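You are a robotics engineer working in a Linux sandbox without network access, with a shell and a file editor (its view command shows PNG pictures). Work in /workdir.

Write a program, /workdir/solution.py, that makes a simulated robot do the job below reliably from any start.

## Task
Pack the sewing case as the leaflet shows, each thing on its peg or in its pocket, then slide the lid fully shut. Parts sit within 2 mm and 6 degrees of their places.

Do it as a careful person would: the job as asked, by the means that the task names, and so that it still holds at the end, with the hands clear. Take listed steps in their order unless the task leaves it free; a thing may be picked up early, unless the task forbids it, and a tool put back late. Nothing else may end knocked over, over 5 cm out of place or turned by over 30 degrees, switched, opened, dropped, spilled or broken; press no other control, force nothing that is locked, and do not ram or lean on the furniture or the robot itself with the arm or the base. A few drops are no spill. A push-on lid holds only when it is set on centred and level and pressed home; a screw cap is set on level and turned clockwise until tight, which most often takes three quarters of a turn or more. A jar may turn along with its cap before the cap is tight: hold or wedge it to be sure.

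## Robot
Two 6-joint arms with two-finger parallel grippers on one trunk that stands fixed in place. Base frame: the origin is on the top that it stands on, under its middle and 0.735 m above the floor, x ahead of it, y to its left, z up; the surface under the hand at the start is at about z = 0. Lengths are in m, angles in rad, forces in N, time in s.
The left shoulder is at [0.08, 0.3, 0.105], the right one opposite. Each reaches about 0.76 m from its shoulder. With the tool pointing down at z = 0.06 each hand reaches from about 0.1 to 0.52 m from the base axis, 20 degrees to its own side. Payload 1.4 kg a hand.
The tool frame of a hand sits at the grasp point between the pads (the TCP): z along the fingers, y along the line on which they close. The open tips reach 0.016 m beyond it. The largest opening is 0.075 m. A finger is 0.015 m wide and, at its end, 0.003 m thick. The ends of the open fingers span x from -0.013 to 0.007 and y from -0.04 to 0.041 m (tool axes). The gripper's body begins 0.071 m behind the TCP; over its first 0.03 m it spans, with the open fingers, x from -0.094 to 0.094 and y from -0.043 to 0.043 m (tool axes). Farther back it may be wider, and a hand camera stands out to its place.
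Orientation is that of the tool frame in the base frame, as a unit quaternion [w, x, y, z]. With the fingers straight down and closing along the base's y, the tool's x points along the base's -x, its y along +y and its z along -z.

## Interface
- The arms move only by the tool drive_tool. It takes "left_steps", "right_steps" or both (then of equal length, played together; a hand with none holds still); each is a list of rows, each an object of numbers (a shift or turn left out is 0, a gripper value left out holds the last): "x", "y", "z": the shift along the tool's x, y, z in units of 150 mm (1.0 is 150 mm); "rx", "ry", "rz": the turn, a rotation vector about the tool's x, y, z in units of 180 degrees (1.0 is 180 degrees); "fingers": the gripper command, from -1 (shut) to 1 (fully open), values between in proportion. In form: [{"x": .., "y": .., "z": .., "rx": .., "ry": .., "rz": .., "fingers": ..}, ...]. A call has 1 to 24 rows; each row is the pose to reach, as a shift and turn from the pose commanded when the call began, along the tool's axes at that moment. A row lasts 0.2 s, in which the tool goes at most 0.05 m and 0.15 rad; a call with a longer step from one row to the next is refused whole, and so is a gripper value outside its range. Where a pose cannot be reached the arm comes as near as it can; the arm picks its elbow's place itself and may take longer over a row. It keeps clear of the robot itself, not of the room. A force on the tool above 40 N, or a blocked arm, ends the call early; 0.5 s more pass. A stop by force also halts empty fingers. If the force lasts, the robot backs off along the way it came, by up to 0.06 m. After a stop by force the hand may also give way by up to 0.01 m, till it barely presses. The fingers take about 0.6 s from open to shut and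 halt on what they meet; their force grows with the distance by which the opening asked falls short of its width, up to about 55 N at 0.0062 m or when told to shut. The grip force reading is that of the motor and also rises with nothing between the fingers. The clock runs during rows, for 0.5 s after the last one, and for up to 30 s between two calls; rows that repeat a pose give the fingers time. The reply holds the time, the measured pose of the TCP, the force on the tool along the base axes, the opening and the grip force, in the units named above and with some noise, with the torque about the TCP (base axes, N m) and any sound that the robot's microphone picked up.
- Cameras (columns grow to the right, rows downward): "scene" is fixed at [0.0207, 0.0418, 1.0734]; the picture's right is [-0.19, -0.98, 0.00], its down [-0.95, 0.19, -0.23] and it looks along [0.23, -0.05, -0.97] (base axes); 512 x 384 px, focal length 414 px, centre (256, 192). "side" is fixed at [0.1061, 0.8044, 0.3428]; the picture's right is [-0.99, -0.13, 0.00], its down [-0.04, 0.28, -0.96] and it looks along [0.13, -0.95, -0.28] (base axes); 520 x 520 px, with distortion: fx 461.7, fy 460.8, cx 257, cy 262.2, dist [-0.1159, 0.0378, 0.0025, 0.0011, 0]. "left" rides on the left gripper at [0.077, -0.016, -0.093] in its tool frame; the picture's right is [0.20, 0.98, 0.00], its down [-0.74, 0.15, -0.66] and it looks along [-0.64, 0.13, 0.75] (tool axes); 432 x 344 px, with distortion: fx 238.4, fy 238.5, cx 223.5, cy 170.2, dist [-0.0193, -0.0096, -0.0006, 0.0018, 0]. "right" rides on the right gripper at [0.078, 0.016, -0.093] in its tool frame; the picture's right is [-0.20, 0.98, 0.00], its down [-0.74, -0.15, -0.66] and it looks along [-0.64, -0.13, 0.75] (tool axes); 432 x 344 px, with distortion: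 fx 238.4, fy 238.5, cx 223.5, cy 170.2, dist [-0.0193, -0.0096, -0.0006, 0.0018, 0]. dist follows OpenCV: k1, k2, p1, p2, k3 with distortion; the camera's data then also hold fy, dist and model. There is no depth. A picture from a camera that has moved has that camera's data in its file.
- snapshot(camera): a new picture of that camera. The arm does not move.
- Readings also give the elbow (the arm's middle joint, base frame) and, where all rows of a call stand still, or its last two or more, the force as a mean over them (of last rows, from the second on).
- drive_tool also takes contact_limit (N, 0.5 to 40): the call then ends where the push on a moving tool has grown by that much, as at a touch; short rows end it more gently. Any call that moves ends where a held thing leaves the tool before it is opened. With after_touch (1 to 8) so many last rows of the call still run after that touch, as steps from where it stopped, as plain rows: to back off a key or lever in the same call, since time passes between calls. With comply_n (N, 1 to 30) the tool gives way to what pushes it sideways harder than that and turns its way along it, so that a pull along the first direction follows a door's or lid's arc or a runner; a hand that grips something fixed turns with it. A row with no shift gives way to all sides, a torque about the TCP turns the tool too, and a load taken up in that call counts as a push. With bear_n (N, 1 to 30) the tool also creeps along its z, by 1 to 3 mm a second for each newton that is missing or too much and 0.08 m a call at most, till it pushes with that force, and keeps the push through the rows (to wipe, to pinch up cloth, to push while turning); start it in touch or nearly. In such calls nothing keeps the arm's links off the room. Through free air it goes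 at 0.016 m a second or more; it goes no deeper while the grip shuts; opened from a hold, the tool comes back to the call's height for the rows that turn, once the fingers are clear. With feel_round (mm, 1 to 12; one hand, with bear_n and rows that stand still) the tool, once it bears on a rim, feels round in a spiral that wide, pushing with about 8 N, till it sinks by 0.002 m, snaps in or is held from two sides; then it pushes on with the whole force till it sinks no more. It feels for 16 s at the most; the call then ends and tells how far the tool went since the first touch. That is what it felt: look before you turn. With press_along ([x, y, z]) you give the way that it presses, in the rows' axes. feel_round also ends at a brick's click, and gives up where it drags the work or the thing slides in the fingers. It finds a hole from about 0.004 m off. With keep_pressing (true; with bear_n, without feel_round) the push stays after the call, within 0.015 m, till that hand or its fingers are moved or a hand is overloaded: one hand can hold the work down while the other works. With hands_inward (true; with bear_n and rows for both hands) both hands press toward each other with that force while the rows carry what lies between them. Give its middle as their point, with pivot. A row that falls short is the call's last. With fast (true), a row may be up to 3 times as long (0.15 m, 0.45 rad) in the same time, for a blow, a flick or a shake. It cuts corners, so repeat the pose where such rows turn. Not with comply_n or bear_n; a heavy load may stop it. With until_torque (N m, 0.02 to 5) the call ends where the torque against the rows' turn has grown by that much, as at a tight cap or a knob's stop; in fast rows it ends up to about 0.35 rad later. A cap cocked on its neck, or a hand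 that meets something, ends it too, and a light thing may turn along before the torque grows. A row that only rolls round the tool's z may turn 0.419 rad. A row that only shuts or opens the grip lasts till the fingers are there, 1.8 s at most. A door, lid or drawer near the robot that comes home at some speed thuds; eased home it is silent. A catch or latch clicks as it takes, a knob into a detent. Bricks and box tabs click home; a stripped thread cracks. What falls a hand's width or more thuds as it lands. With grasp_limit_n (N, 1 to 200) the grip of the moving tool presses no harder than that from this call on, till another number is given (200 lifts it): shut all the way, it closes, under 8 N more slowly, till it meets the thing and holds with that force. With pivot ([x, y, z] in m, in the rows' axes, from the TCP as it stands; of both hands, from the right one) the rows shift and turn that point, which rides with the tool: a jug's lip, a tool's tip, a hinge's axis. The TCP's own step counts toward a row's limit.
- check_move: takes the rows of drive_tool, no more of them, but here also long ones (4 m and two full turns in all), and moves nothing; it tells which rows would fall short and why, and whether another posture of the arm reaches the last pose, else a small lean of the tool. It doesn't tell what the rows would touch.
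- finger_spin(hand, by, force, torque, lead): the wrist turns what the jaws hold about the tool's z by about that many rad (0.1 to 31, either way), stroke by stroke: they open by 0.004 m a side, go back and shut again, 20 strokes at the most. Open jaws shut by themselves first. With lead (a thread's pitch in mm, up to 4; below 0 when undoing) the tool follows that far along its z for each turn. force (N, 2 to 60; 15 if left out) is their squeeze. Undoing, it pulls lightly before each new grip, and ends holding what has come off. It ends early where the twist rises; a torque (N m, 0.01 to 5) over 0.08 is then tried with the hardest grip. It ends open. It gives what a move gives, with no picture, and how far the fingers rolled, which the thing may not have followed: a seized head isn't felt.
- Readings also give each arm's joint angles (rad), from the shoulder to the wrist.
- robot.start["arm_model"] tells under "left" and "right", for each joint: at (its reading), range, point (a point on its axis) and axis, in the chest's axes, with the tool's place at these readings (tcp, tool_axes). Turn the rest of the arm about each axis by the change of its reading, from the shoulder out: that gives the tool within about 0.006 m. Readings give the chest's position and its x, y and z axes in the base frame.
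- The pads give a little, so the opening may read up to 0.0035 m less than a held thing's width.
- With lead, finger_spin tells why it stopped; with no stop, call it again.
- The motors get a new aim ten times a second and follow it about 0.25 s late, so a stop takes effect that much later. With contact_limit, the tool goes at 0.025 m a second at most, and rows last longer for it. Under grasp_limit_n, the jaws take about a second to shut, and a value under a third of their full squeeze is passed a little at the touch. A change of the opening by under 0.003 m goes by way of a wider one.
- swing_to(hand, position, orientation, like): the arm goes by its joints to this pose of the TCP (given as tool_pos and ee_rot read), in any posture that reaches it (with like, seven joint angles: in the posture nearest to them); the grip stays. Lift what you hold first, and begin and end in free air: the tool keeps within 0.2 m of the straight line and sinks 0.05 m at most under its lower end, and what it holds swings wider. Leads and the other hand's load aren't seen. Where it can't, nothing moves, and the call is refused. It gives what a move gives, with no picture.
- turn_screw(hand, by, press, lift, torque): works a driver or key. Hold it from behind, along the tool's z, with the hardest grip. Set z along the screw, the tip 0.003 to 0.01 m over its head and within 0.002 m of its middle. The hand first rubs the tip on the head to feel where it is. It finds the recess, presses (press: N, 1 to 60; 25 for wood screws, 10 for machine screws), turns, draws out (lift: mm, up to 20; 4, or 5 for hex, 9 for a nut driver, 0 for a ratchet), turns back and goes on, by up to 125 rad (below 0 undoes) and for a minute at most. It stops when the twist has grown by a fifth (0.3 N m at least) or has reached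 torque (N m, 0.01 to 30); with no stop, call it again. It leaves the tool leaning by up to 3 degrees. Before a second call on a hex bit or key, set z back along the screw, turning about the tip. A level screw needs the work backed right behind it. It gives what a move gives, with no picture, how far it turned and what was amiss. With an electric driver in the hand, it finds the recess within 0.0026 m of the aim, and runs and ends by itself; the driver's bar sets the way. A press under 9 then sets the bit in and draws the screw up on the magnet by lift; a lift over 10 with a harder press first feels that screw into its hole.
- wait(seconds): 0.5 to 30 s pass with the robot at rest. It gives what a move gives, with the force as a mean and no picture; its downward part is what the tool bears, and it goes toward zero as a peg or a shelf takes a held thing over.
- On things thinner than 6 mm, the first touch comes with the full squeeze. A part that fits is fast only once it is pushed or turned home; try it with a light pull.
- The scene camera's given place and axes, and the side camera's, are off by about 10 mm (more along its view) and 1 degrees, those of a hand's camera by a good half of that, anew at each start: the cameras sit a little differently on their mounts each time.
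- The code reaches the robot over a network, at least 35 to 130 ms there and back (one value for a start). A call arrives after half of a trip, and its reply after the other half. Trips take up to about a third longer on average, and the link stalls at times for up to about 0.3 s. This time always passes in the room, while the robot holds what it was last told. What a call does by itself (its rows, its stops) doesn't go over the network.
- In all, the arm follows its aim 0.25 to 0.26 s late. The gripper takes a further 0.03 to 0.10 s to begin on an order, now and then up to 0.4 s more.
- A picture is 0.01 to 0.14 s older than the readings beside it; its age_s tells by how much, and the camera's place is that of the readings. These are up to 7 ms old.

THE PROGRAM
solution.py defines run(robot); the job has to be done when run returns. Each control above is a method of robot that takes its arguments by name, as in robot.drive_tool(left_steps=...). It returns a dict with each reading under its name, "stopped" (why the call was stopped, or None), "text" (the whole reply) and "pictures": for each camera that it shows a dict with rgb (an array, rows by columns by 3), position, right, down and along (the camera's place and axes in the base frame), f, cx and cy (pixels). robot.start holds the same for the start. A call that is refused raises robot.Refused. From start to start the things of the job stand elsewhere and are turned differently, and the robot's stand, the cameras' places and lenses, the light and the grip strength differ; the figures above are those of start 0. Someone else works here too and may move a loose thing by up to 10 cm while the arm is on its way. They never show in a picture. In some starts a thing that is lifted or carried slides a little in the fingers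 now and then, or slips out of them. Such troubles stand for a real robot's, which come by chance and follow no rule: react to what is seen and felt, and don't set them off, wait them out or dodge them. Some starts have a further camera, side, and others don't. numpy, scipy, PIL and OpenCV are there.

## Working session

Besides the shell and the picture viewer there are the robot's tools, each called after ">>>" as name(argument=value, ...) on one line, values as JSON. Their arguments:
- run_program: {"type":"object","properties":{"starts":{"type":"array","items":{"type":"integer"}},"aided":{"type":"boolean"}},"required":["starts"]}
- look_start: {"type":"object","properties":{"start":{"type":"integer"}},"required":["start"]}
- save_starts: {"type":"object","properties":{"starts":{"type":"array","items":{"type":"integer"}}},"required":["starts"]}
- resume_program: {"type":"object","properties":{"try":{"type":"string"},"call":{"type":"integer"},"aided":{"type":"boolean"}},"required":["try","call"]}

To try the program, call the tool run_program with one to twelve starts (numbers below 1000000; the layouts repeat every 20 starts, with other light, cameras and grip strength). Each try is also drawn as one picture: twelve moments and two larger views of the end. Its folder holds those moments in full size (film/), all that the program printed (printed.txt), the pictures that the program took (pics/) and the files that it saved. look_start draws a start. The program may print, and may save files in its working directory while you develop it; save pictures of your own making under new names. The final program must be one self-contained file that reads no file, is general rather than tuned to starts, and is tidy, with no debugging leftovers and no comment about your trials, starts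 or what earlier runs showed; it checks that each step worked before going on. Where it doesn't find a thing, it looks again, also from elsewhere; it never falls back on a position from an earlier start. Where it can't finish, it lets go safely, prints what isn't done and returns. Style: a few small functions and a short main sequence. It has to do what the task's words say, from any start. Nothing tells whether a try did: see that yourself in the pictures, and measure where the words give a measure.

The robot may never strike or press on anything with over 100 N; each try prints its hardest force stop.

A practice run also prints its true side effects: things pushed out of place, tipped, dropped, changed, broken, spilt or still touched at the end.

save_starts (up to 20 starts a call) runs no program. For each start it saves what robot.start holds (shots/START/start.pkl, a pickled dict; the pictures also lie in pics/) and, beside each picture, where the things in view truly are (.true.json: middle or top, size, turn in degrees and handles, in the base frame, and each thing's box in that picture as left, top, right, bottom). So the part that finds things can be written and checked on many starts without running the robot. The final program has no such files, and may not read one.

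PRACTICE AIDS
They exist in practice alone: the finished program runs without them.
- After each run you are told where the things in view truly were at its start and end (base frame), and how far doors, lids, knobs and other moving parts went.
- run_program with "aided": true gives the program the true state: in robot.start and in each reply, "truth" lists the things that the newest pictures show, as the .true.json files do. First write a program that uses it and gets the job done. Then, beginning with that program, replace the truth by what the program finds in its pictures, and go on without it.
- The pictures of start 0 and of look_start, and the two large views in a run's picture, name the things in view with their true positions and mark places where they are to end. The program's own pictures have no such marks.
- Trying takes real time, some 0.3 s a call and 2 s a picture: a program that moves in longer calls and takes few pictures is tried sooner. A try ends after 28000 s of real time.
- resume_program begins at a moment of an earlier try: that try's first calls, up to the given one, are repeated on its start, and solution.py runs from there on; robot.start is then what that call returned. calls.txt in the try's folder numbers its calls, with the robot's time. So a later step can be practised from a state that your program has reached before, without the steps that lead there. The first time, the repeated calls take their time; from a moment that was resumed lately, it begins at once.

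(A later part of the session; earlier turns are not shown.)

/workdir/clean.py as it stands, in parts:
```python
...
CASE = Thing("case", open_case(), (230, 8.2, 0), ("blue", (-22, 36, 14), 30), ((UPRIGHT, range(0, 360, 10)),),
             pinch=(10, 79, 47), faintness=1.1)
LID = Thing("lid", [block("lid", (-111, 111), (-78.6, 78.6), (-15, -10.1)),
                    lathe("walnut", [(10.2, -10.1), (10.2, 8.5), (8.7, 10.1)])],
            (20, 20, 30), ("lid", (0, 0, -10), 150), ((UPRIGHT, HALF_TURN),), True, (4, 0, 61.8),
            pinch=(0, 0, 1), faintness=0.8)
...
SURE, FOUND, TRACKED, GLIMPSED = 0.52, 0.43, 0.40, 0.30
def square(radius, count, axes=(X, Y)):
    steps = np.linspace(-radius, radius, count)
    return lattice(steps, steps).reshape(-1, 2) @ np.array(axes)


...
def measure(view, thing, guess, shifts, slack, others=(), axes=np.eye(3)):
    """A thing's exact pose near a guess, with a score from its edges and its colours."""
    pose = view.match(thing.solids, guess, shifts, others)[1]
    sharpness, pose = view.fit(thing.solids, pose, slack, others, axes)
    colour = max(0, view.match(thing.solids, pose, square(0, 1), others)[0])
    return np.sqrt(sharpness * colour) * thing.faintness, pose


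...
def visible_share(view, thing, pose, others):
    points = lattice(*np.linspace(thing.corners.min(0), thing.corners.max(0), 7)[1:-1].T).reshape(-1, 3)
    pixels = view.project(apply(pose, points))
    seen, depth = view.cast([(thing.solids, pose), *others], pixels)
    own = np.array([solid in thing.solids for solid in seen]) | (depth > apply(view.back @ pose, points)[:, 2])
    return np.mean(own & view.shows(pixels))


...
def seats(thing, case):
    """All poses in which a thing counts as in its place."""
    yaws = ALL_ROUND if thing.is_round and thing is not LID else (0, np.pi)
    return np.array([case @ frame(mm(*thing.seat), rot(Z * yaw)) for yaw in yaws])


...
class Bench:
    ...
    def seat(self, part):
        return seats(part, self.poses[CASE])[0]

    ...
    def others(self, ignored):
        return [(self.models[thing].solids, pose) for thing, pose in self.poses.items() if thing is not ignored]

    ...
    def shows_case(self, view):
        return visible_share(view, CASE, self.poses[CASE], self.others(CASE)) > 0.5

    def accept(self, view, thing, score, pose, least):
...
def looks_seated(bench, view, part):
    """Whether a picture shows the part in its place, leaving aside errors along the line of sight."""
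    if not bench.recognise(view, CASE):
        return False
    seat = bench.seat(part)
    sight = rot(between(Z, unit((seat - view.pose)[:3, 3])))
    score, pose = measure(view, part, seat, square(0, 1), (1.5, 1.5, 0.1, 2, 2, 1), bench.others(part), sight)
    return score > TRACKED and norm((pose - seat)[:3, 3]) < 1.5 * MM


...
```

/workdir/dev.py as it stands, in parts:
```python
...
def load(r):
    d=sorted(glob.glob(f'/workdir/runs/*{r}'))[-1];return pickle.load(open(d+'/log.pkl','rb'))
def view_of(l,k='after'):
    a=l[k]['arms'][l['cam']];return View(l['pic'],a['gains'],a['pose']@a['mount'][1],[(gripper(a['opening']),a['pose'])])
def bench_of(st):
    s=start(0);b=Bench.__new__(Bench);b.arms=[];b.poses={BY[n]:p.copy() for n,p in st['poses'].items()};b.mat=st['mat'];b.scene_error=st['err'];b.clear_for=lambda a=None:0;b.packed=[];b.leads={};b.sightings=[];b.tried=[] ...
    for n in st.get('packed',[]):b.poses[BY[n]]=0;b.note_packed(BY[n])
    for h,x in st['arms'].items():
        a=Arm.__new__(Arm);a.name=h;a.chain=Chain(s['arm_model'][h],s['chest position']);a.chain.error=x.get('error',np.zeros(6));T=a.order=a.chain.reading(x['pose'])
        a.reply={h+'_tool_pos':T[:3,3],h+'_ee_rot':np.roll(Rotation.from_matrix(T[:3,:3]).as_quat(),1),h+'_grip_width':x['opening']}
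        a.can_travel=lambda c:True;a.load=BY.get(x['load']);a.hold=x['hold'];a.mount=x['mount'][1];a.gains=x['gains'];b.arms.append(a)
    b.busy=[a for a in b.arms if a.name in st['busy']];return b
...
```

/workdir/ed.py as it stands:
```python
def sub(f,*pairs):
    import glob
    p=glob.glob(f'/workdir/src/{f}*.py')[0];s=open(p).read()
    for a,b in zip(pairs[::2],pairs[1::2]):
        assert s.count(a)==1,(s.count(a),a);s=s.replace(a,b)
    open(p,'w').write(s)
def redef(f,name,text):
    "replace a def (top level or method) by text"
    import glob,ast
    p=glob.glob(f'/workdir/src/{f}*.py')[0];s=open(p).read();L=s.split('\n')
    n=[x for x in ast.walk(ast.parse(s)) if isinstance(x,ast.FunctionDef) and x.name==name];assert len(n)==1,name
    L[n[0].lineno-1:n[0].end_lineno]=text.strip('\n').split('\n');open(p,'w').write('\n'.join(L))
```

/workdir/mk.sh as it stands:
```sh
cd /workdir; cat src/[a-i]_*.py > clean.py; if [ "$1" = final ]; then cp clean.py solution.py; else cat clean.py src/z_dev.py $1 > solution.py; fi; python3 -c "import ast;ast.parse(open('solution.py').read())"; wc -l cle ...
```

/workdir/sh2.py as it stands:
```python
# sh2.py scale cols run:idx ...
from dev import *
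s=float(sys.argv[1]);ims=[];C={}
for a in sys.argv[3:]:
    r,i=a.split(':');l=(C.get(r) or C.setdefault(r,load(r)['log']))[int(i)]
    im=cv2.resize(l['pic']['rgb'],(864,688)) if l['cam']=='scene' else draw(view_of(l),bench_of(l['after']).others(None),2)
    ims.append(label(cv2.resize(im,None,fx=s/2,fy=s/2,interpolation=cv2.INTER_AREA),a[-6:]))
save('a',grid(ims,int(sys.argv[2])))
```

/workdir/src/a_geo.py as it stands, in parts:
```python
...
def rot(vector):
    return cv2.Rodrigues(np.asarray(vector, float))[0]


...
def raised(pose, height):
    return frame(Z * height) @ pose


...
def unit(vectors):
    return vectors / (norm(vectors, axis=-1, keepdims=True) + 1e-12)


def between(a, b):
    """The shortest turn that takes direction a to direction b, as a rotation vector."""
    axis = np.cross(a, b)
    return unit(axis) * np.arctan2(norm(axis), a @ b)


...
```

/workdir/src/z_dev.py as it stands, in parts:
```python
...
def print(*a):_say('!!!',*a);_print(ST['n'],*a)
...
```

```bash
cd /workdir && sh mk.sh && cat dev.py | head -60; cat > seat2.py <<'E'
from dev import *
from multiprocessing import Pool
def job(r):
  out=[]
  for i,l in enumerate(load(r)['log']):
    if l['cam']=='scene' or not l['after']:continue
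    a=l['after']['arms'][l['cam']]
    if a['load'] or 'is_shut' in l['why'] or 'push_lid' in l['why'] or len(l['after']['packed'])<6:continue
    if len(l['after']['packed'])==6 and not(l['why'][-1]=='pack' or 'is_seated' in l['why']):continue
    v=view_of(l);n='needle case'
    st=dict(l['after']);st['packed']=[x for x in st['packed'] if x!=n];b=bench_of(st);t=BY[n];seat=seats(t,b.poses[CASE])[0];ray=(seat-v.pose)[:3,3]
    if norm(ray)>.24 or visible_share(v,t,raised(seat,.006),b.others(t))<.8:continue
    row=[]
    for dz in (0,-.003):
        s=raised(seat,dz)
        sc,p=measure(v,t,s,square(0,1),(1.5,1.5,.1,2,2,1),[(x,raised(y,dz)) for x,y in b.others(t)],rot(between(Z,unit(ray))));e=(p-s)[:3,3]*1000;up=unit(Z-unit(ray)*unit(ray)[2])
        row+=[sc*100,norm(e),e@up]
    out.append((r,i,abs(unit(ray*[1,1,0])@seat[:3,0]),np.array(row)))
  return out
np.set_printoptions(precision=1,suppress=True,linewidth=200)
with Pool(2) as p:R=sum(p.map(job,sys.argv[1:],1),[])
for r in R:print(r[0],r[1],'%.2f'%r[2],r[3])
E
OMP_NUM_THREADS=1 python3 seat2.py 023_start50 030_start87 030_start88 030_start91 027_start62 027_start64 028_start60
```

```text
1662 clean.py
from util import *
import os,time
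for f in sorted(glob.glob('/workdir/src/[a-i]_*.py')):exec(compile(open(f).read(),f,'exec'))
TN={'case':'wooden sewing case','lid':'sliding lid','red reel':'red cotton reel','blue reel':'blue cotton reel','thimble':'china thimble','tape':'round pocket tape','pincushion':'tomato pincushion','wax':'beeswax block','needle case':'green needle case'}
ALL=[CASE,LID]+PARTS;BY={t.name:t for t in ALL}
def draw(v,bodies,s=2,box=None,flip=True):
    im=bright(np.clip(cv2.resize(v.rgb,None,fx=s,fy=s,interpolation=cv2.INTER_CUBIC),0,255));c=v.size*s/2
    for k,(S,T) in enumerate(bodies):
        P=v.edges(S,T,bodies[:k]+bodies[k+1:],3.0 if s>1 else 5)[0]
        uv=(v.project(apply(T,P))+0.5)*s-0.5
        for p in uv:cv2.circle(im,tuple(np.round(p*16).astype(int)),10,[(0,255,255),(255,0,255),(255,255,0)][k%3],-1,cv2.LINE_AA,4)
        if k==0 and len(uv):c=uv.mean(0)
    if box: im=cv2.getRectSubPix(im,(box,box),tuple(map(float,c)))
    return np.ascontiguousarray(im[::-1,::-1] if flip else im)
def readpose(r,h):
    w,x,y,z=r[h+'_ee_rot'];return frame(r[h+'_tool_pos'],Rotation.from_quat([x,y,z,w]).as_matrix())
def load(r):
    d=sorted(glob.glob(f'/workdir/runs/*{r}'))[-1];return pickle.load(open(d+'/log.pkl','rb'))
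def view_of(l,k='after'):
    a=l[k]['arms'][l['cam']];return View(l['pic'],a['gains'],a['pose']@a['mount'][1],[(gripper(a['opening']),a['pose'])])
def bench_of(st):
    s=start(0);b=Bench.__new__(Bench);b.arms=[];b.poses={BY[n]:p.copy() for n,p in st['poses'].items()};b.mat=st['mat'];b.scene_error=st['err'];b.clear_for=lambda a=None:0;b.packed=[];b.leads={};b.sightings=[];b.tried=[];b.lenience=dict.fromkeys(ALL,1.);b.models={t:t for t in ALL}
    for n in st.get('packed',[]):b.poses[BY[n]]=0;b.note_packed(BY[n])
    for h,x in st['arms'].items():
        a=Arm.__new__(Arm);a.name=h;a.chain=Chain(s['arm_model'][h],s['chest position']);a.chain.error=x.get('error',np.zeros(6));T=a.order=a.chain.reading(x['pose'])
        a.reply={h+'_tool_pos':T[:3,3],h+'_ee_rot':np.roll(Rotation.from_matrix(T[:3,:3]).as_quat(),1),h+'_grip_width':x['opening']}
        a.can_travel=lambda c:True;a.load=BY.get(x['load']);a.hold=x['hold'];a.mount=x['mount'][1];a.gains=x['gains'];b.arms.append(a)
    b.busy=[a for a in b.arms if a.name in st['busy']];return b
def support(v,solids,pose,others,s=2):
    pts,nr,wi,be=v.edges(solids,pose,others);px=v.project(apply(pose,pts));o,st=v.steps_across(px,nr,wi,be,3);w=(st/(1+(o/.9)**2)**2).max(1)
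    im=bright(np.clip(cv2.resize(v.rgb,None,fx=s,fy=s,interpolation=cv2.INTER_CUBIC),0,255))
    for p,a,b in zip((px+.5)*s-.5,w,st.max(1)):cv2.circle(im,tuple(np.round(p*16).astype(int)),14,(0,255,0) if a>.25 else (0,80,255) if b>.25 else (255,0,0),-1,cv2.LINE_AA,4)
    return np.ascontiguousarray(im[::-1,::-1])
023_start50 41 0.99 [61.9  0.3 -0.1 61.5  1.3  1.2]
023_start50 42 0.95 [48.5  1.8  1.2 46.8  3.6  3.2]
030_start87 39 0.53 [11.6  2.8 -2.8 12.4  1.  -1. ]
030_start87 45 0.98 [54.5  0.2 -0.1 55.4  1.2  1.1]
030_start87 46 0.71 [54.4  3.  -2.2 48.5  2.4 -1.2]
030_start87 48 0.64 [51.4  0.2  0.  49.9  1.6  1.5]
030_start88 52 0.27 [11.9  2.3 -1.9 11.6  0.8 -0.6]
030_start88 57 0.98 [61.6  0.1 -0.1 60.5  1.4  1.3]
030_start88 58 0.57 [38.9  0.9  0.9 33.6  2.2 -0.3]
030_start88 66 0.99 [54.8  0.4  0.1 52.3  1.6  1.5]
030_start88 67 0.73 [53.8  3.2 -2.4 50.9  2.5 -1.2]
030_start88 69 0.43 [47.8  0.5  0.3 48.4  1.6  1.5]
030_start91 38 0.16 [12.9  2.3 -2.1 12.9  0.8 -0.7]
030_start91 42 0.96 [59.9  0.9  0.9 64.3  2.3  2.3]
030_start91 43 0.67 [40.8  0.8 -0.6 41.8  1.1  0.7]
027_start62 38 0.49 [13.4  2.7 -2.7 12.6  0.9 -0.9]
027_start62 43 0.98 [57.3  0.7 -0.2 56.7  1.3  1.1]
027_start62 44 0.16 [52.3  1.5 -1.4 43.1  0.6  0.2]
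027_start62 46 0.94 [58.1  0.3 -0.3 55.6  1.3  1.3]
027_start64 44 0.42 [14.3  1.4 -1.2 13.8  0.5 -0.5]
027_start64 49 0.99 [51.5  0.3 -0.1 50.   1.3  1.3]
027_start64 50 0.08 [38.9  0.3 -0.1 35.7  1.3  1.3]
027_start64 52 0.91 [49.9  0.1 -0.  50.8  1.4  1.4]
028_start60 63 0.96 [42.6  0.7 -0.3 42.9  1.1  1. ]
028_start60 64 0.81 [46.6  3.4 -2.5 50.5  2.8 -1.3]
028_start60 66 0.74 [41.9  0.6 -0.4 40.   1.5  1.5]
```

```bash
cd /workdir && python3 - <<'E'
from ed import *
sub('h_','return score > TRACKED and norm((pose - seat)','return score > GLIMPSED and norm((pose - seat)')
E
sh mk.sh; cp clean.py old/final_v2.py
```

```text
1662 clean.py
```

>>> run_program(starts=[95,96,97,98,99,100,101,110,114,115,116,117])

```text
start 95: the program ran to its end; ended at 469 s after 285 calls; force stops 0; side effects: none; picture: runs/031_start95/film.png
truly, at the start (base frame, m): wooden sewing case middle [0.384, 0.106, 0.035], turned -90.0 degrees; red cotton reel middle [0.518, 0.457, 0.015], turned 99.0 degrees; blue cotton reel middle [0.188, 0.031, 0.02], turned 1.0 degrees; china thimble middle [0.283, 0.347, 0.018], turned 28.0 degrees; tomato pincushion middle [0.401, 0.335, 0.023], turned -24.0 degrees; round pocket tape middle [0.199, -0.133, 0.017], turned -75.0 degrees; beeswax block middle [0.195, 0.087, 0.02], turned 52.0 degrees; green needle case middle [0.249, 0.116, 0.014], turned -177.0 degrees; sliding lid middle [0.369, -0.155, 0.019], turned -79.0 degrees; sewing case project board middle [0.354, 0.076, 0.003], turned -90.0 degrees; sewing case leaflet middle [0.638, 0.09, 0.133], turned -90.0 degrees
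truly, at the end (base frame, m): wooden sewing case middle [0.384, 0.106, 0.035], turned -90.0 degrees; red cotton reel middle [0.421, 0.178, 0.035], turned -6.0 degrees; blue cotton reel middle [0.421, 0.128, 0.035], turned 68.0 degrees; china thimble middle [0.424, 0.086, 0.032], turned -70.0 degrees; tomato pincushion middle [0.407, 0.044, 0.029], turned -125.0 degrees; round pocket tape middle [0.357, 0.17, 0.023], turned -167.0 degrees; beeswax block middle [0.378, 0.106, 0.026], turned 90.0 degrees; green needle case middle [0.339, 0.07, 0.022], turned 0.0 degrees; sliding lid middle [0.385, 0.102, 0.066], turned -90.0 degrees; sewing case project board middle [0.354, 0.076, 0.003], turned -90.0 degrees

start 96: the program ran to its end; ended at 471 s after 279 calls; force stops 0; side effects: none; picture: runs/031_start96/film.png
truly, at the start (base frame, m): wooden sewing case middle [0.385, 0.02, 0.035], turned -90.0 degrees; red cotton reel middle [0.226, 0.131, 0.021], turned -56.0 degrees; blue cotton reel middle [0.251, -0.137, 0.021], turned -32.0 degrees; china thimble middle [0.479, 0.179, 0.018], turned -173.0 degrees; tomato pincushion middle [0.379, 0.348, 0.021], turned 118.0 degrees; round pocket tape middle [0.145, -0.005, 0.011], turned -40.0 degrees; beeswax block middle [0.481, 0.304, 0.02], turned -159.0 degrees; green needle case middle [0.25, 0.03, 0.014], turned -176.0 degrees; sliding lid middle [0.415, -0.238, 0.019], turned -90.0 degrees; sewing case project board middle [0.355, -0.01, 0.003], turned -90.0 degrees; sewing case leaflet middle [0.637, -0.064, 0.133], turned -90.0 degrees
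truly, at the end (base frame, m): wooden sewing case middle [0.385, 0.02, 0.035], turned -90.0 degrees; red cotton reel middle [0.421, 0.092, 0.035], turned -104.0 degrees; blue cotton reel middle [0.421, 0.042, 0.035], turned 27.0 degrees; china thimble middle [0.424, 0.0, 0.032], turned 158.0 degrees; tomato pincushion middle [0.407, -0.041, 0.029], turned -5.0 degrees; round pocket tape middle [0.357, 0.084, 0.023], turned -38.0 degrees; beeswax block middle [0.379, 0.02, 0.026], turned 90.0 degrees; green needle case middle [0.338, -0.016, 0.022], turned -162.0 degrees; sliding lid middle [0.385, 0.016, 0.066], turned -90.0 degrees

start 97: the program ran to its end; ended at 559 s after 331 calls; force stops 0; side effects: none; picture: runs/031_start97/film.png
truly, at the start (base frame, m): wooden sewing case middle [0.391, -0.011, 0.035], turned 0.0 degrees; red cotton reel middle [0.197, 0.276, 0.015], turned 28.0 degrees; blue cotton reel middle [0.282, -0.465, 0.021], turned -86.0 degrees; china thimble middle [0.295, 0.117, 0.018], turned 7.0 degrees; tomato pincushion middle [0.232, 0.165, 0.023], turned 108.0 degrees; round pocket tape middle [0.222, -0.412, 0.017], turned 76.0 degrees; beeswax block middle [0.53, 0.162, 0.014], turned -125.0 degrees; green needle case middle [0.246, -0.093, 0.014], turned -152.0 degrees; sliding lid middle [0.403, -0.417, 0.019], turned -88.0 degrees; sewing case project board middle [0.352, -0.13, 0.003], turned -88.0 degrees; sewing case leaflet middle [0.635, -0.11, 0.133], turned -90.0 degrees; folded pink t-shirt middle [0.247, 0.695, 0.031], turned -89.0 degrees; folded pink t-shirt middle [0.25, 0.699, 0.01], turned -91.0 degrees
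truly, at the end (base frame, m): wooden sewing case middle [0.366, -0.012, 0.035], turned -85.0 degrees; red cotton reel middle [0.396, 0.063, 0.035], turned -33.0 degrees; blue cotton reel middle [0.4, 0.013, 0.035], turned -51.0 degrees; china thimble middle [0.407, -0.029, 0.032], turned -63.0 degrees; tomato pincushion middle [0.393, -0.071, 0.029], turned 113.0 degrees; round pocket tape middle [0.332, 0.05, 0.023], turned 52.0 degrees; beeswax block middle [0.361, -0.012, 0.026], turned 95.0 degrees; green needle case middle [0.323, -0.052, 0.022], turned -127.0 degrees; sliding lid middle [0.367, -0.016, 0.066], turned -85.0 degrees; folded pink t-shirt middle [0.247, 0.695, 0.031], turned -89.0 degrees; folded pink t-shirt middle [0.25, 0.699, 0.01], turned -91.0 degrees; sewing case project board middle [0.352, -0.13, 0.003], turned -88.0 degrees

start 98: the program ran to its end; ended at 520 s after 309 calls; force stops 0; side effects: none; picture: runs/031_start98/film.png
truly, at the start (base frame, m): wooden sewing case middle [0.385, -0.03, 0.035], turned -90.0 degrees; red cotton reel middle [0.499, 0.307, 0.015], turned -179.0 degrees; blue cotton reel middle [0.222, -0.324, 0.021], turned 155.0 degrees; china thimble middle [0.252, 0.05, 0.018], turned -177.0 degrees; tomato pincushion middle [0.477, 0.233, 0.023], turned -20.0 degrees; round pocket tape middle [0.248, -0.122, 0.017], turned -103.0 degrees; beeswax block middle [0.222, 0.232, 0.02], turned 1.0 degrees; green needle case middle [0.25, -0.02, 0.014], turned -175.0 degrees; sliding lid middle [0.415, -0.288, 0.019], turned -90.0 degrees; sewing case project board middle [0.355, -0.06, 0.003], turned -90.0 degrees; sewing case leaflet middle [0.635, -0.042, 0.133], turned -92.0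 degrees
truly, at the end (base frame, m): wooden sewing case middle [0.385, -0.03, 0.035], turned -90.0 degrees; red cotton reel middle [0.421, 0.042, 0.035], turned 109.0 degrees; blue cotton reel middle [0.421, -0.008, 0.035], turned -137.0 degrees; china thimble middle [0.425, -0.051, 0.032], turned 98.0 degrees; tomato pincushion middle [0.407, -0.092, 0.029], turned -83.0 degrees; round pocket tape middle [0.357, 0.034, 0.023], turned -30.0 degrees; beeswax block middle [0.379, -0.03, 0.026], turned -89.0 degrees; green needle case middle [0.339, -0.066, 0.022], turned -163.0 degrees; sliding lid middle [0.385, -0.034, 0.066], turned -90.0 degrees; folded pink t-shirt middle [0.247, 0.745, 0.031], turned -89.0 degrees; folded pink t-shirt middle [0.25, 0.749, 0.01], turned -91.0 degrees; sewing case project board middle [0.355, -0.06, 0.003], turned -90.0 degrees

start 99: the program ran to its end; ended at 528 s after 307 calls; force stops 0; side effects: none; picture: runs/031_start99/film.png
truly, at the start (base frame, m): wooden sewing case middle [0.355, -0.032, 0.035], turned -89.0 degrees; red cotton reel middle [0.18, 0.125, 0.021], turned -121.0 degrees; blue cotton reel middle [0.239, -0.115, 0.021], turned 16.0 degrees; china thimble middle [0.212, 0.174, 0.018], turned -177.0 degrees; tomato pincushion middle [0.486, 0.202, 0.022], turned -34.0 degrees; round pocket tape middle [0.197, -0.262, 0.017], turned 114.0 degrees; beeswax block middle [0.399, 0.312, 0.008], turned 20.0 degrees; green needle case middle [0.22, -0.025, 0.014], turned -179.0 degrees; sliding lid middle [0.379, -0.327, 0.019], turned 89.0 degrees; sewing case leaflet middle [0.625, -0.146, 0.133], turned -90.0 degrees; sewing case project board middle [0.326, -0.063, 0.003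], turned -89.0 degrees
truly, at the end (base frame, m): wooden sewing case middle [0.355, -0.032, 0.035], turned -89.0 degrees; red cotton reel middle [0.39, 0.041, 0.035], turned -153.0 degrees; blue cotton reel middle [0.391, -0.009, 0.035], turned 17.0 degrees; china thimble middle [0.395, -0.051, 0.032], turned 93.0 degrees; tomato pincushion middle [0.379, -0.093, 0.029], turned -108.0 degrees; round pocket tape middle [0.326, 0.031, 0.023], turned 82.0 degrees; beeswax block middle [0.35, -0.032, 0.026], turned -88.0 degrees; green needle case middle [0.311, -0.07, 0.022], turned -161.0 degrees; sliding lid middle [0.355, -0.036, 0.066], turned 91.0 degrees; folded pink t-shirt middle [0.247, 0.745, 0.031], turned -89.0 degrees; folded pink t-shirt middle [0.25, 0.749, 0.01], turned -91.0 degrees; sewing case project board middle [0.326, -0.063, 0.003], turned -89.0 degrees

start 100: the program ran to its end; ended at 539 s after 308 calls; force stops 0; side effects: none; picture: runs/031_start100/film.png
truly, at the start (base frame, m): wooden sewing case middle [0.385, -0.033, 0.035], turned -90.0 degrees; red cotton reel middle [0.38, 0.231, 0.021], turned 157.0 degrees; blue cotton reel middle [0.502, -0.174, 0.021], turned 155.0 degrees; china thimble middle [0.407, 0.167, 0.018], turned 82.0 degrees; tomato pincushion middle [0.185, 0.162, 0.021], turned 155.0 degrees; round pocket tape middle [0.177, -0.328, 0.014], turned 10.0 degrees; beeswax block middle [0.391, 0.307, 0.017], turned -52.0 degrees; green needle case middle [0.25, -0.023, 0.014], turned 177.0 degrees; sliding lid middle [0.328, -0.399, 0.019], turned 91.0 degrees; sewing case project board middle [0.355, -0.063, 0.003], turned -90.0 degrees; sewing case leaflet middle [0.643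, -0.121, 0.133], turned -90.0 degrees
truly, at the end (base frame, m): wooden sewing case middle [0.385, -0.033, 0.035], turned -90.0 degrees; red cotton reel middle [0.421, 0.04, 0.035], turned 84.0 degrees; blue cotton reel middle [0.421, -0.01, 0.035], turned 173.0 degrees; china thimble middle [0.425, -0.053, 0.032], turned 52.0 degrees; tomato pincushion middle [0.408, -0.095, 0.029], turned 70.0 degrees; round pocket tape middle [0.357, 0.031, 0.023], turned -94.0 degrees; beeswax block middle [0.38, -0.033, 0.026], turned -89.0 degrees; green needle case middle [0.34, -0.069, 0.022], turned -162.0 degrees; sliding lid middle [0.385, -0.037, 0.066], turned 90.0 degrees; sewing case project board middle [0.355, -0.063, 0.003], turned -90.0 degrees

start 101: the program ran to its end; ended at 474 s after 296 calls; force stops 0; side effects: none; picture: runs/031_start101/film.png
truly, at the start (base frame, m): wooden sewing case middle [0.367, 0.05, 0.035], turned -91.0 degrees; red cotton reel middle [0.407, 0.458, 0.015], turned 166.0 degrees; blue cotton reel middle [0.183, -0.036, 0.021], turned 90.0 degrees; china thimble middle [0.238, 0.223, 0.018], turned -64.0 degrees; tomato pincushion middle [0.195, 0.155, 0.023], turned 146.0 degrees; round pocket tape middle [0.224, -0.126, 0.017], turned -85.0 degrees; beeswax block middle [0.347, 0.324, 0.02], turned -7.0 degrees; green needle case middle [0.232, 0.061, 0.014], turned 178.0 degrees; sliding lid middle [0.38, -0.284, 0.019], turned -71.0 degrees; sewing case project board middle [0.337, 0.02, 0.003], turned -91.0 degrees; sewing case leaflet middle [0.631, 0.016, 0.133], turned -89.0 degrees
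truly, at the end (base frame, m): wooden sewing case middle [0.367, 0.05, 0.035], turned -91.0 degrees; red cotton reel middle [0.403, 0.121, 0.035], turned 42.0 degrees; blue cotton reel middle [0.403, 0.071, 0.035], turned 153.0 degrees; china thimble middle [0.407, 0.03, 0.032], turned -8.0 degrees; tomato pincushion middle [0.389, -0.013, 0.029], turned 98.0 degrees; round pocket tape middle [0.34, 0.114, 0.023], turned -165.0 degrees; beeswax block middle [0.361, 0.05, 0.026], turned -90.0 degrees; green needle case middle [0.321, 0.015, 0.022], turned -163.0 degrees; sliding lid middle [0.367, 0.046, 0.066], turned -91.0 degrees; sewing case project board middle [0.337, 0.02, 0.003], turned -91.0 degrees
213 Trying again: the fingers missed the needle case

start 110: the program ran to its end; ended at 713 s after 436 calls; force stops 0; side effects: none; picture: runs/031_start110/film.png
truly, at the start (base frame, m): wooden sewing case middle [0.39, -0.015, 0.035], turned 0.0 degrees; red cotton reel middle [0.345, 0.291, 0.021], turned -156.0 degrees; blue cotton reel middle [0.2, -0.048, 0.021], turned -91.0 degrees; china thimble middle [0.345, 0.111, 0.018], turned 79.0 degrees; tomato pincushion middle [0.212, 0.185, 0.023], turned 128.0 degrees; round pocket tape middle [0.251, -0.237, 0.017], turned 61.0 degrees; beeswax block middle [0.122, 0.039, 0.014], turned -118.0 degrees; green needle case middle [0.25, 0.03, 0.014], turned 159.0 degrees; sliding lid middle [0.398, -0.298, 0.019], turned 105.0 degrees; sewing case project board middle [0.355, -0.01, 0.003], turned -90.0 degrees; sewing case leaflet middle [0.637, -0.059, 0.133], turned -88.0 degrees
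truly, at the end (base frame, m): wooden sewing case middle [0.361, 0.01, 0.035], turned -83.0 degrees; red cotton reel middle [0.387, 0.086, 0.035], turned 119.0 degrees; blue cotton reel middle [0.394, 0.036, 0.035], turned -158.0 degrees; china thimble middle [0.403, -0.005, 0.032], turned -48.0 degrees; tomato pincushion middle [0.391, -0.049, 0.029], turned -65.0 degrees; round pocket tape middle [0.325, 0.07, 0.023], turned 7.0 degrees; beeswax block middle [0.356, 0.009, 0.026], turned -83.0 degrees; green needle case middle [0.32, -0.032, 0.022], turned -139.0 degrees; sliding lid middle [0.362, 0.007, 0.066], turned 97.0 degrees; sewing case project board middle [0.355, -0.01, 0.003], turned -90.0 degrees
143 Trying again: the thimble is not properly in the fingers
355 Trying again: the case is not where it was
384 Trying again: the case is not where it was

start 114: the program ran to its end; ended at 731 s after 443 calls; force stops 0; side effects: none; picture: runs/031_start114/film.png
truly, at the start (base frame, m): wooden sewing case middle [0.415, -0.2, 0.035], turned -99.0 degrees; red cotton reel middle [0.302, 0.248, 0.019], turned 118.0 degrees; blue cotton reel middle [0.124, -0.031, 0.015], turned 177.0 degrees; china thimble middle [0.267, 0.167, 0.018], turned -74.0 degrees; tomato pincushion middle [0.349, 0.046, 0.023], turned -164.0 degrees; round pocket tape middle [0.204, -0.141, 0.017], turned -86.0 degrees; beeswax block middle [0.36, 0.309, 0.014], turned -49.0 degrees; green needle case middle [0.25, -0.07, 0.014], turned 157.0 degrees; sliding lid middle [0.427, -0.439, 0.019], turned 173.0 degrees; sewing case project board middle [0.355, -0.11, 0.003], turned -90.0 degrees; sewing case leaflet middle [0.647, -0.1, 0.133],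 turned -91.0 degrees; folded pink t-shirt middle [0.247, 0.695, 0.031], turned -89.0 degrees; folded pink t-shirt middle [0.25, 0.699, 0.01], turned -91.0 degrees
truly, at the end (base frame, m): wooden sewing case middle [0.415, -0.199, 0.035], turned -100.0 degrees; red cotton reel middle [0.462, -0.134, 0.035], turned 119.0 degrees; blue cotton reel middle [0.454, -0.184, 0.035], turned 91.0 degrees; china thimble middle [0.451, -0.225, 0.032], turned -165.0 degrees; tomato pincushion middle [0.426, -0.264, 0.029], turned -129.0 degrees; round pocket tape middle [0.398, -0.132, 0.023], turned 147.0 degrees; beeswax block middle [0.409, -0.198, 0.026], turned -99.0 degrees; green needle case middle [0.364, -0.228, 0.022], turned 168.0 degrees; sliding lid middle [0.414, -0.203, 0.066], turned -100.0 degrees; folded pink t-shirt middle [0.247, 0.695, 0.031], turned -89.0 degrees; folded pink t-shirt middle [0.25, 0.699, 0.01], turned -91.0 degrees; sewing case project board middle [0.355, -0.11, 0.003], turned -90.0 degrees
343 Trying again: the right arm stopped: stopped in row 5 (right hand): the held thing left the tool; the commanded pose is now the measured one

start 115: the program ran to its end; ended at 529 s after 314 calls; force stops 0; side effects: none; picture: runs/031_start115/film.png
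truly, at the start (base frame, m): wooden sewing case middle [0.384, 0.106, 0.035], turned -90.0 degrees; red cotton reel middle [0.518, 0.457, 0.015], turned 99.0 degrees; blue cotton reel middle [0.188, 0.031, 0.02], turned 1.0 degrees; china thimble middle [0.283, 0.347, 0.018], turned 28.0 degrees; tomato pincushion middle [0.401, 0.335, 0.023], turned -24.0 degrees; round pocket tape middle [0.199, -0.133, 0.017], turned -75.0 degrees; beeswax block middle [0.195, 0.087, 0.02], turned 52.0 degrees; green needle case middle [0.249, 0.116, 0.014], turned -177.0 degrees; sliding lid middle [0.369, -0.155, 0.019], turned -79.0 degrees; sewing case project board middle [0.354, 0.076, 0.003], turned -90.0 degrees; sewing case leaflet middle [0.638, 0.09, 0.133], turned -90.0 degrees
truly, at the end (base frame, m): wooden sewing case middle [0.384, 0.106, 0.035], turned -90.0 degrees; red cotton reel middle [0.421, 0.178, 0.035], turned -11.0 degrees; blue cotton reel middle [0.421, 0.128, 0.035], turned 58.0 degrees; china thimble middle [0.425, 0.085, 0.032], turned 20.0 degrees; tomato pincushion middle [0.406, 0.044, 0.029], turned -125.0 degrees; round pocket tape middle [0.357, 0.17, 0.023], turned -163.0 degrees; beeswax block middle [0.379, 0.106, 0.026], turned 90.0 degrees; green needle case middle [0.339, 0.07, 0.022], turned -163.0 degrees; sliding lid middle [0.385, 0.102, 0.066], turned -90.0 degrees; sewing case project board middle [0.354, 0.076, 0.003], turned -90.0 degrees
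259 Trying again: the case is not where it was

start 116: the program ran to its end; ended at 498 s after 297 calls; force stops 0; side effects: none; picture: runs/031_start116/film.png
truly, at the start (base frame, m): wooden sewing case middle [0.385, 0.02, 0.035], turned -90.0 degrees; red cotton reel middle [0.226, 0.131, 0.021], turned -56.0 degrees; blue cotton reel middle [0.251, -0.137, 0.021], turned -32.0 degrees; china thimble middle [0.479, 0.179, 0.018], turned -173.0 degrees; tomato pincushion middle [0.379, 0.348, 0.021], turned 118.0 degrees; round pocket tape middle [0.145, -0.005, 0.011], turned -40.0 degrees; beeswax block middle [0.481, 0.304, 0.02], turned -159.0 degrees; green needle case middle [0.25, 0.03, 0.014], turned -176.0 degrees; sliding lid middle [0.415, -0.238, 0.019], turned -90.0 degrees; sewing case project board middle [0.355, -0.01, 0.003], turned -90.0 degrees; sewing case leaflet middle [0.637, -0.064, 0.133], turned -90.0 degrees
truly, at the end (base frame, m): wooden sewing case middle [0.385, 0.02, 0.035], turned -90.0 degrees; red cotton reel middle [0.421, 0.092, 0.035], turned -85.0 degrees; blue cotton reel middle [0.421, 0.042, 0.035], turned 30.0 degrees; china thimble middle [0.425, -0.001, 0.032], turned 161.0 degrees; tomato pincushion middle [0.407, -0.041, 0.029], turned 11.0 degrees; round pocket tape middle [0.357, 0.084, 0.023], turned -40.0 degrees; beeswax block middle [0.379, 0.02, 0.026], turned 90.0 degrees; green needle case middle [0.339, -0.015, 0.022], turned 0.0 degrees; sliding lid middle [0.385, 0.016, 0.066], turned -90.0 degrees

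start 117: the program ran to its end; ended at 551 s after 332 calls; force stops 0; side effects: none; picture: runs/031_start117/film.png
truly, at the start (base frame, m): wooden sewing case middle [0.391, -0.011, 0.035], turned 0.0 degrees; red cotton reel middle [0.197, 0.276, 0.015], turned 28.0 degrees; blue cotton reel middle [0.282, -0.465, 0.021], turned -86.0 degrees; china thimble middle [0.295, 0.117, 0.018], turned 7.0 degrees; tomato pincushion middle [0.232, 0.165, 0.023], turned 108.0 degrees; round pocket tape middle [0.222, -0.412, 0.017], turned 76.0 degrees; beeswax block middle [0.53, 0.162, 0.014], turned -125.0 degrees; green needle case middle [0.246, -0.093, 0.014], turned -152.0 degrees; sliding lid middle [0.403, -0.417, 0.019], turned -88.0 degrees; sewing case project board middle [0.352, -0.13, 0.003], turned -88.0 degrees; sewing case leaflet middle [0.635, -0.11, 0.133], turned -90.0 degrees; folded pink t-shirt middle [0.247, 0.695, 0.031], turned -89.0 degrees
truly, at the end (base frame, m): wooden sewing case middle [0.365, -0.012, 0.035], turned -84.0 degrees; red cotton reel middle [0.393, 0.063, 0.035], turned -38.0 degrees; blue cotton reel middle [0.398, 0.013, 0.035], turned -50.0 degrees; china thimble middle [0.406, -0.027, 0.032], turned -118.0 degrees; tomato pincushion middle [0.393, -0.072, 0.029], turned 84.0 degrees; round pocket tape middle [0.33, 0.048, 0.023], turned 47.0 degrees; beeswax block middle [0.359, -0.012, 0.026], turned 96.0 degrees; green needle case middle [0.322, -0.053, 0.022], turned -125.0 degrees; sliding lid middle [0.366, -0.016, 0.066], turned -84.0 degrees; folded pink t-shirt middle [0.247, 0.695, 0.031], turned -89.0 degrees; sewing case project board middle [0.352, -0.13, 0.003], turned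 -88.0 degrees
```

```bash
cd /workdir && awk '$1>=335 && $1<=392' runs/031_start110/trace.txt | cut -c1-130 | grep -v "    miss"; echo; awk '$1>=245 && $1<=262' runs/031_start115/trace.txt | cut -c1-130 | grep -v "    miss"; echo; awk '$1>=125 && $1<=160' runs/031_start110/trace.txt | cut -c1-130 | grep -v "    at"; echo;  awk '$1>=203 && $1<=225' runs/031_start101/trace.txt | cut -c1-130 | grep -v "    at"
```

```text
336 pic 55 left
336   track case True 0.59 [357.6   3.4   3.6] h-85 t0.2
336 cal [ 1.2  0.1 -0.1 -1.2 -1.2 -1.2] [-1.6  0.5 -0.2  2.7  0.2 -0.6] [358.3   2.7   4.3] h-85 t0.2
338  grip right [ 389.4 -310.7   31.5] h-123 t20.0 open 36 cost 0.4
340 pic 56 right
340   track lid True 0.56 [ 387.3 -308.1   20.1] h103 t0.3
341  grip right [ 385.7 -310.7   29.6] h-122 t20.0 open 36 cost 0.4
344    settle 1 [ 0.3 -0.3 -0.8]
345  took lid w 21.1 [-0.   0.4  9.3] axis [-19.9   0. ]
348 pic 57 right
348   held 0.46 [ 0.  -0.3  8.3] axis [-19.7  -0.2]
348    LID [209.9  -3.7  21.8] [-0.8  0.2  0.8] gap inf
351 pic 58 right
351   held 0.47 [ 0.  -0.3  8.3] axis [-19.7  -0.2]
351    LID [212.6   6.1  16.2] [ 2.8  1.  -0.6] gap inf
355 pic 59 right
355   held 0.48 [ 0.1 -0.3  8.3] axis [-18.8  -0.3]
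355   track case False 0.36 [361.9   6.2   5.7] h-84 t0.4
355   spot case False 0.36 [361.9   6.2   5.7] h-84 t0.4
355   track case False 0.36 [361.9   6.2   5.7] h-84 t0.4
355 !!! Trying again: the case is not where it was
361 locate case
364 pic 60 right
364   track case True 0.56 [358.8   3.3   5.5] h-85 t0.2
364 locate lid
367 pic 61 right
367   spot lid True 0.70 [ 386.6 -308.2   21.2] h103 t0.4
367 cal [ 1.2  0.2 -0.1 -1.2 -1.2 -1.2] [-1.6  0.5 -0.2  2.7  0.2 -0.6] [358.8   3.2   5.5] h-85 t0.2
368  grip right [ 382.5 -312.    29.3] h-137 t38.0 open 36 cost 3.2
370 pic 62 right
370   track lid True 0.56 [ 384.6 -308.4   20.8] h103 t0.2
371  grip right [ 382.9 -311.    30.3] h-122 t20.0 open 36 cost 3.4
374    settle 1 [-0.2  0.6 -1.1]
375  took lid w 21.1 [ 0.3 -0.5  8.8] axis [-20.  -0.]
378 pic 63 right
378   held 0.45 [-0.7 -0.3  9.5] axis [-19.9  -0.2]
378    LID [210.    2.2  21.3] [-1.   0.5  1. ] gap inf
380 pic 64 right
380   held 0.48 [-0.7 -0.2  9.5] axis [-19.9  -0.2]
380    LID [213.6   6.9  16.2] [ 3.1  1.2 -0.7] gap inf
384 pic 65 right
384   held 0.48 [-0.6 -0.2  9.4] axis [-17.   -0.6]
384   track case False 0.36 [361.9   6.2   6.3] h-84 t0.5
384   spot case False 0.36 [361.9   6.2   6.3] h-84 t0.5
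384   track case False 0.36 [361.9   6.2   6.3] h-84 t0.5
384 !!! Trying again: the case is not where it was
390 locate case

248    settle 3 [ 0.3 -0.8 -0.1]
249  took lid w 20.9 [-0.2  0.6 10.1] axis [-19.9   0.5]
252 pic 47 right
252   held 0.48 [-0.2 -0.4  9.7] axis [-20.2   0.1]
252    LID [213.9  -0.8  21.5] [-0.8  0.4  0.6] gap inf
255 pic 48 right
255   held 0.49 [-0.2 -0.4  9.7] axis [-20.2   0.1]
255    LID [212.5  10.4  15.7] [ 3.4  1.  -0.4] gap inf
259 pic 49 right
259   held 0.49 [-0.2 -0.4  9.7] axis [-20.   -0.2]
259   track case False 0.40 [387.2 106.4   6.4] h-90 t0.5
259   spot case False 0.40 [387.2 106.4   6.4] h-90 t0.5
259   track case False 0.40 [387.2 106.4   6.4] h-90 t0.5
259 !!! Trying again: the case is not where it was

132    settle 9 [ 6.4 -1.7 14. ]
133  lower_in False
143 pic 25 left
143   held 0.00 [-0.4  0.  19.5] axis [-71.8   0. ]
143 !!! Trying again: the thimble is not properly in the fingers
144  rest [375.7 154.8  34.8] h75 t18.0
150 locate case
153 pic 26 left
153   track case True 0.65 [387.4 -67.3   4.9] h-1 t0.2
153 locate thimble
156 pic 27 left
156   spot thimble True 0.84 [377.3 162.3  15.1] h0 t1.0
156 cal [ 0.8 -0.4  0.7 -1.4 -1.1 -1.3] [-1.3  1.1 -1.   3.   0.3 -0.4] [388.2 -67.3   5. ] h-1 t0.0
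157  grip left [374.7 163.8  26.6] h150 t20.0 open 36 cost 1.6
159 pic 28 left
159   spot thimble True 0.89 [378.4 161.5  15.1] h2 t0.5
160  grip left [375.8 163.   26.6] h150 t20.0 open 36 cost 1.6

203  grip left [229.9  57.1  28.6] h88 t0.0 open 32 cost 2.5
205 pic 39 left
205   track case True 0.64 [363.9  47.3   6. ] h-90 t0.3
205   spot needle case True 0.82 [227.9  58.3  15.2] h90 t1.7
206  grip left [227.9  58.3  29.7] h90 t0.0 open 32 cost 2.4
210    settle 2 [0.  0.  0.1]
213 !!! Trying again: the fingers missed the needle case
213 locate case
216 pic 40 left
216   track case True 0.63 [365.   49.8   6. ] h-90 t0.2
216 locate needle case
219 pic 41 left
219   track case True 0.62 [365.   48.1   6.4] h-91 t0.6
219   spot needle case True 0.61 [230.9 -24.7  11.9] h88 t3.8
219 cal [-0.7  0.5 -0.3  1.4 -1.   1.4] [-0.5 -0.3  0.4  1.  -0.9  0.4] [364.6  48.7   6.2] h-90 t0.6
220  grip left [230.9 -24.7  26.4] h88 t0.0 open 32 cost 2.5
222 pic 42 left
222   spot needle case True 0.82 [229.3 -22.2  14.5] h90 t2.7
223  grip left [229.3 -22.2  29. ] h90 t0.0 open 32 cost 2.5
```

```bash
cd /workdir && python3 - <<'E'
from ed import *
sub('g_','''        return visible_share(view, CASE, self.poses[CASE], self.others(CASE)) > 0.5
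''','''        return self.busy[0].load is not LID and visible_share(view, CASE, self.poses[CASE], self.others(CASE)) > 0.5
''')
E
awk '$1>=85 && $1<=143' runs/031_start110/trace.txt | cut -c1-130; python3 sh2.py 1.5 3 031_start110:23 031_start110:24 031_start110:25
```

```text
 88 pic 18 right
 88   track case True 0.71 [387.  -66.    3.5] h-1 t0.5
 88   seated blue reel True 0.51 [0.  0.2 0.1] h0 t0.3
 91 pic 19 right
 91   track case True 0.62 [388.5 -65.2   4.7] h-1 t0.5
 91   seated blue reel True 0.49 [0.  0.3 0. ] h-0 t1.1
 91 ===== thimble cpu 57
 91 cal [ 0.8 -0.5  0.9 -1.5 -1.2 -0.9] [-1.2  1.  -0.8  3.   0.3 -0.5] [387.  -67.8   6.4] h-1 t0.4
 93  grip left [333.7 118.3  26.9] h150 t20.0 open 36 cost 1.5
 95 pic 20 left
 95   spot thimble True 0.89 [343.6 107.4  15. ] h-2 t0.7
 96  grip left [340.9 108.9  26.5] h150 t20.0 open 36 cost 1.6
 99    settle 1 [ 0.3 -0.5 -0.2]
100  took thimble w 17.3 [ 1.4  0.  11.5] axis [-19.9  -0. ]
102 pic 21 left
102   held 0.79 [-1.4  0.1 10.6] axis [-28.2  -0.3]
102   track case True 0.65 [387.8 -68.    6.8] h-1 t0.5
106 pic 22 left
106   held 0.79 [-4.  -0.2 13.6] axis [-27.4   0.1]
106   track case True 0.61 [389.  -67.5   5.5] h-1 t0.5
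108 pic 23 left
108   held 0.73 [-6.3  0.3 16.2] axis [-27.  -0.]
108   track case True 0.58 [389.8 -67.    6.3] h-1 t0.4
109     at [-1.1 -0.3 15.5] F [3.3, -3.0, 0.3]
110     at [ 0.5 -0.9 16.4] F [0.8, -0.9, -0.4]
111     at [-1.3  0.2 16.3] F [0.0, 0.4, -0.3]
112     at [-0.8  0.1 16.3] F [0.3, -0.1, -0.6]
113     at [ 0.9 -0.9 18.9] F [2.0, -1.5, -0.8]
114     at [-0.3  0.3 16.8] F [-0.7, 0.0, 0.9]
115     at [ 0.9 -1.2 17.2] F [2.4, -1.5, -0.1]
116     at [ 2.   1.3 18.9] F [3.6, -2.4, 1.2]
117     at [ 0.2 -0.1 17.3] F [0.9, -0.5, 0.8]
117    settle 9 [ 0.2 -0.1 -0.7]
118     at [-0.5 -0.2 11.9] F [-3.7, 2.6, 1.8]
119     at [-0.6 -2.4  2.6] F [0.8, -1.1, 5.5]
119  lower_in False
123 pic 24 left
123   held 0.48 [-0.4  0.8 19.5] axis [-71.8   0.2]
123   track case True 0.59 [388.6 -67.9   6.1] h-1 t0.3
124     at [ 4.  -1.  32.8] F [2.0, 0.4, 7.4]
125     at [ 3.4 -2.  32.6] F [-2.4, 1.6, 9.4]
126     at [ 4.1 -1.4 32.4] F [-3.1, 0.3, 2.5]
127     at [ 4.3 -1.4 31.8] F [-2.7, 0.8, 7.1]
128     at [ 5.1 -1.5 31.7] F [-2.9, 1.6, 6.3]
129     at [ 5.6 -1.5 31.1] F [-2.5, 0.4, 6.7]
130     at [ 6.1 -1.5 31.6] F [-3.4, 1.2, 6.2]
131     at [ 6.4 -1.6 31.5] F [-2.3, 1.7, 7.8]
132     at [ 6.4 -1.7 32. ] F [-2.2, 2.0, 7.7]
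132    settle 9 [ 6.4 -1.7 14. ]
133     at [ 5.2 -1.5 33.7] F [-1.2, 2.7, 15.3]
133  lower_in False
143 pic 25 left
143   held 0.00 [-0.4  0.  19.5] axis [-71.8   0. ]
143 !!! Trying again: the thimble is not properly in the fingers
```

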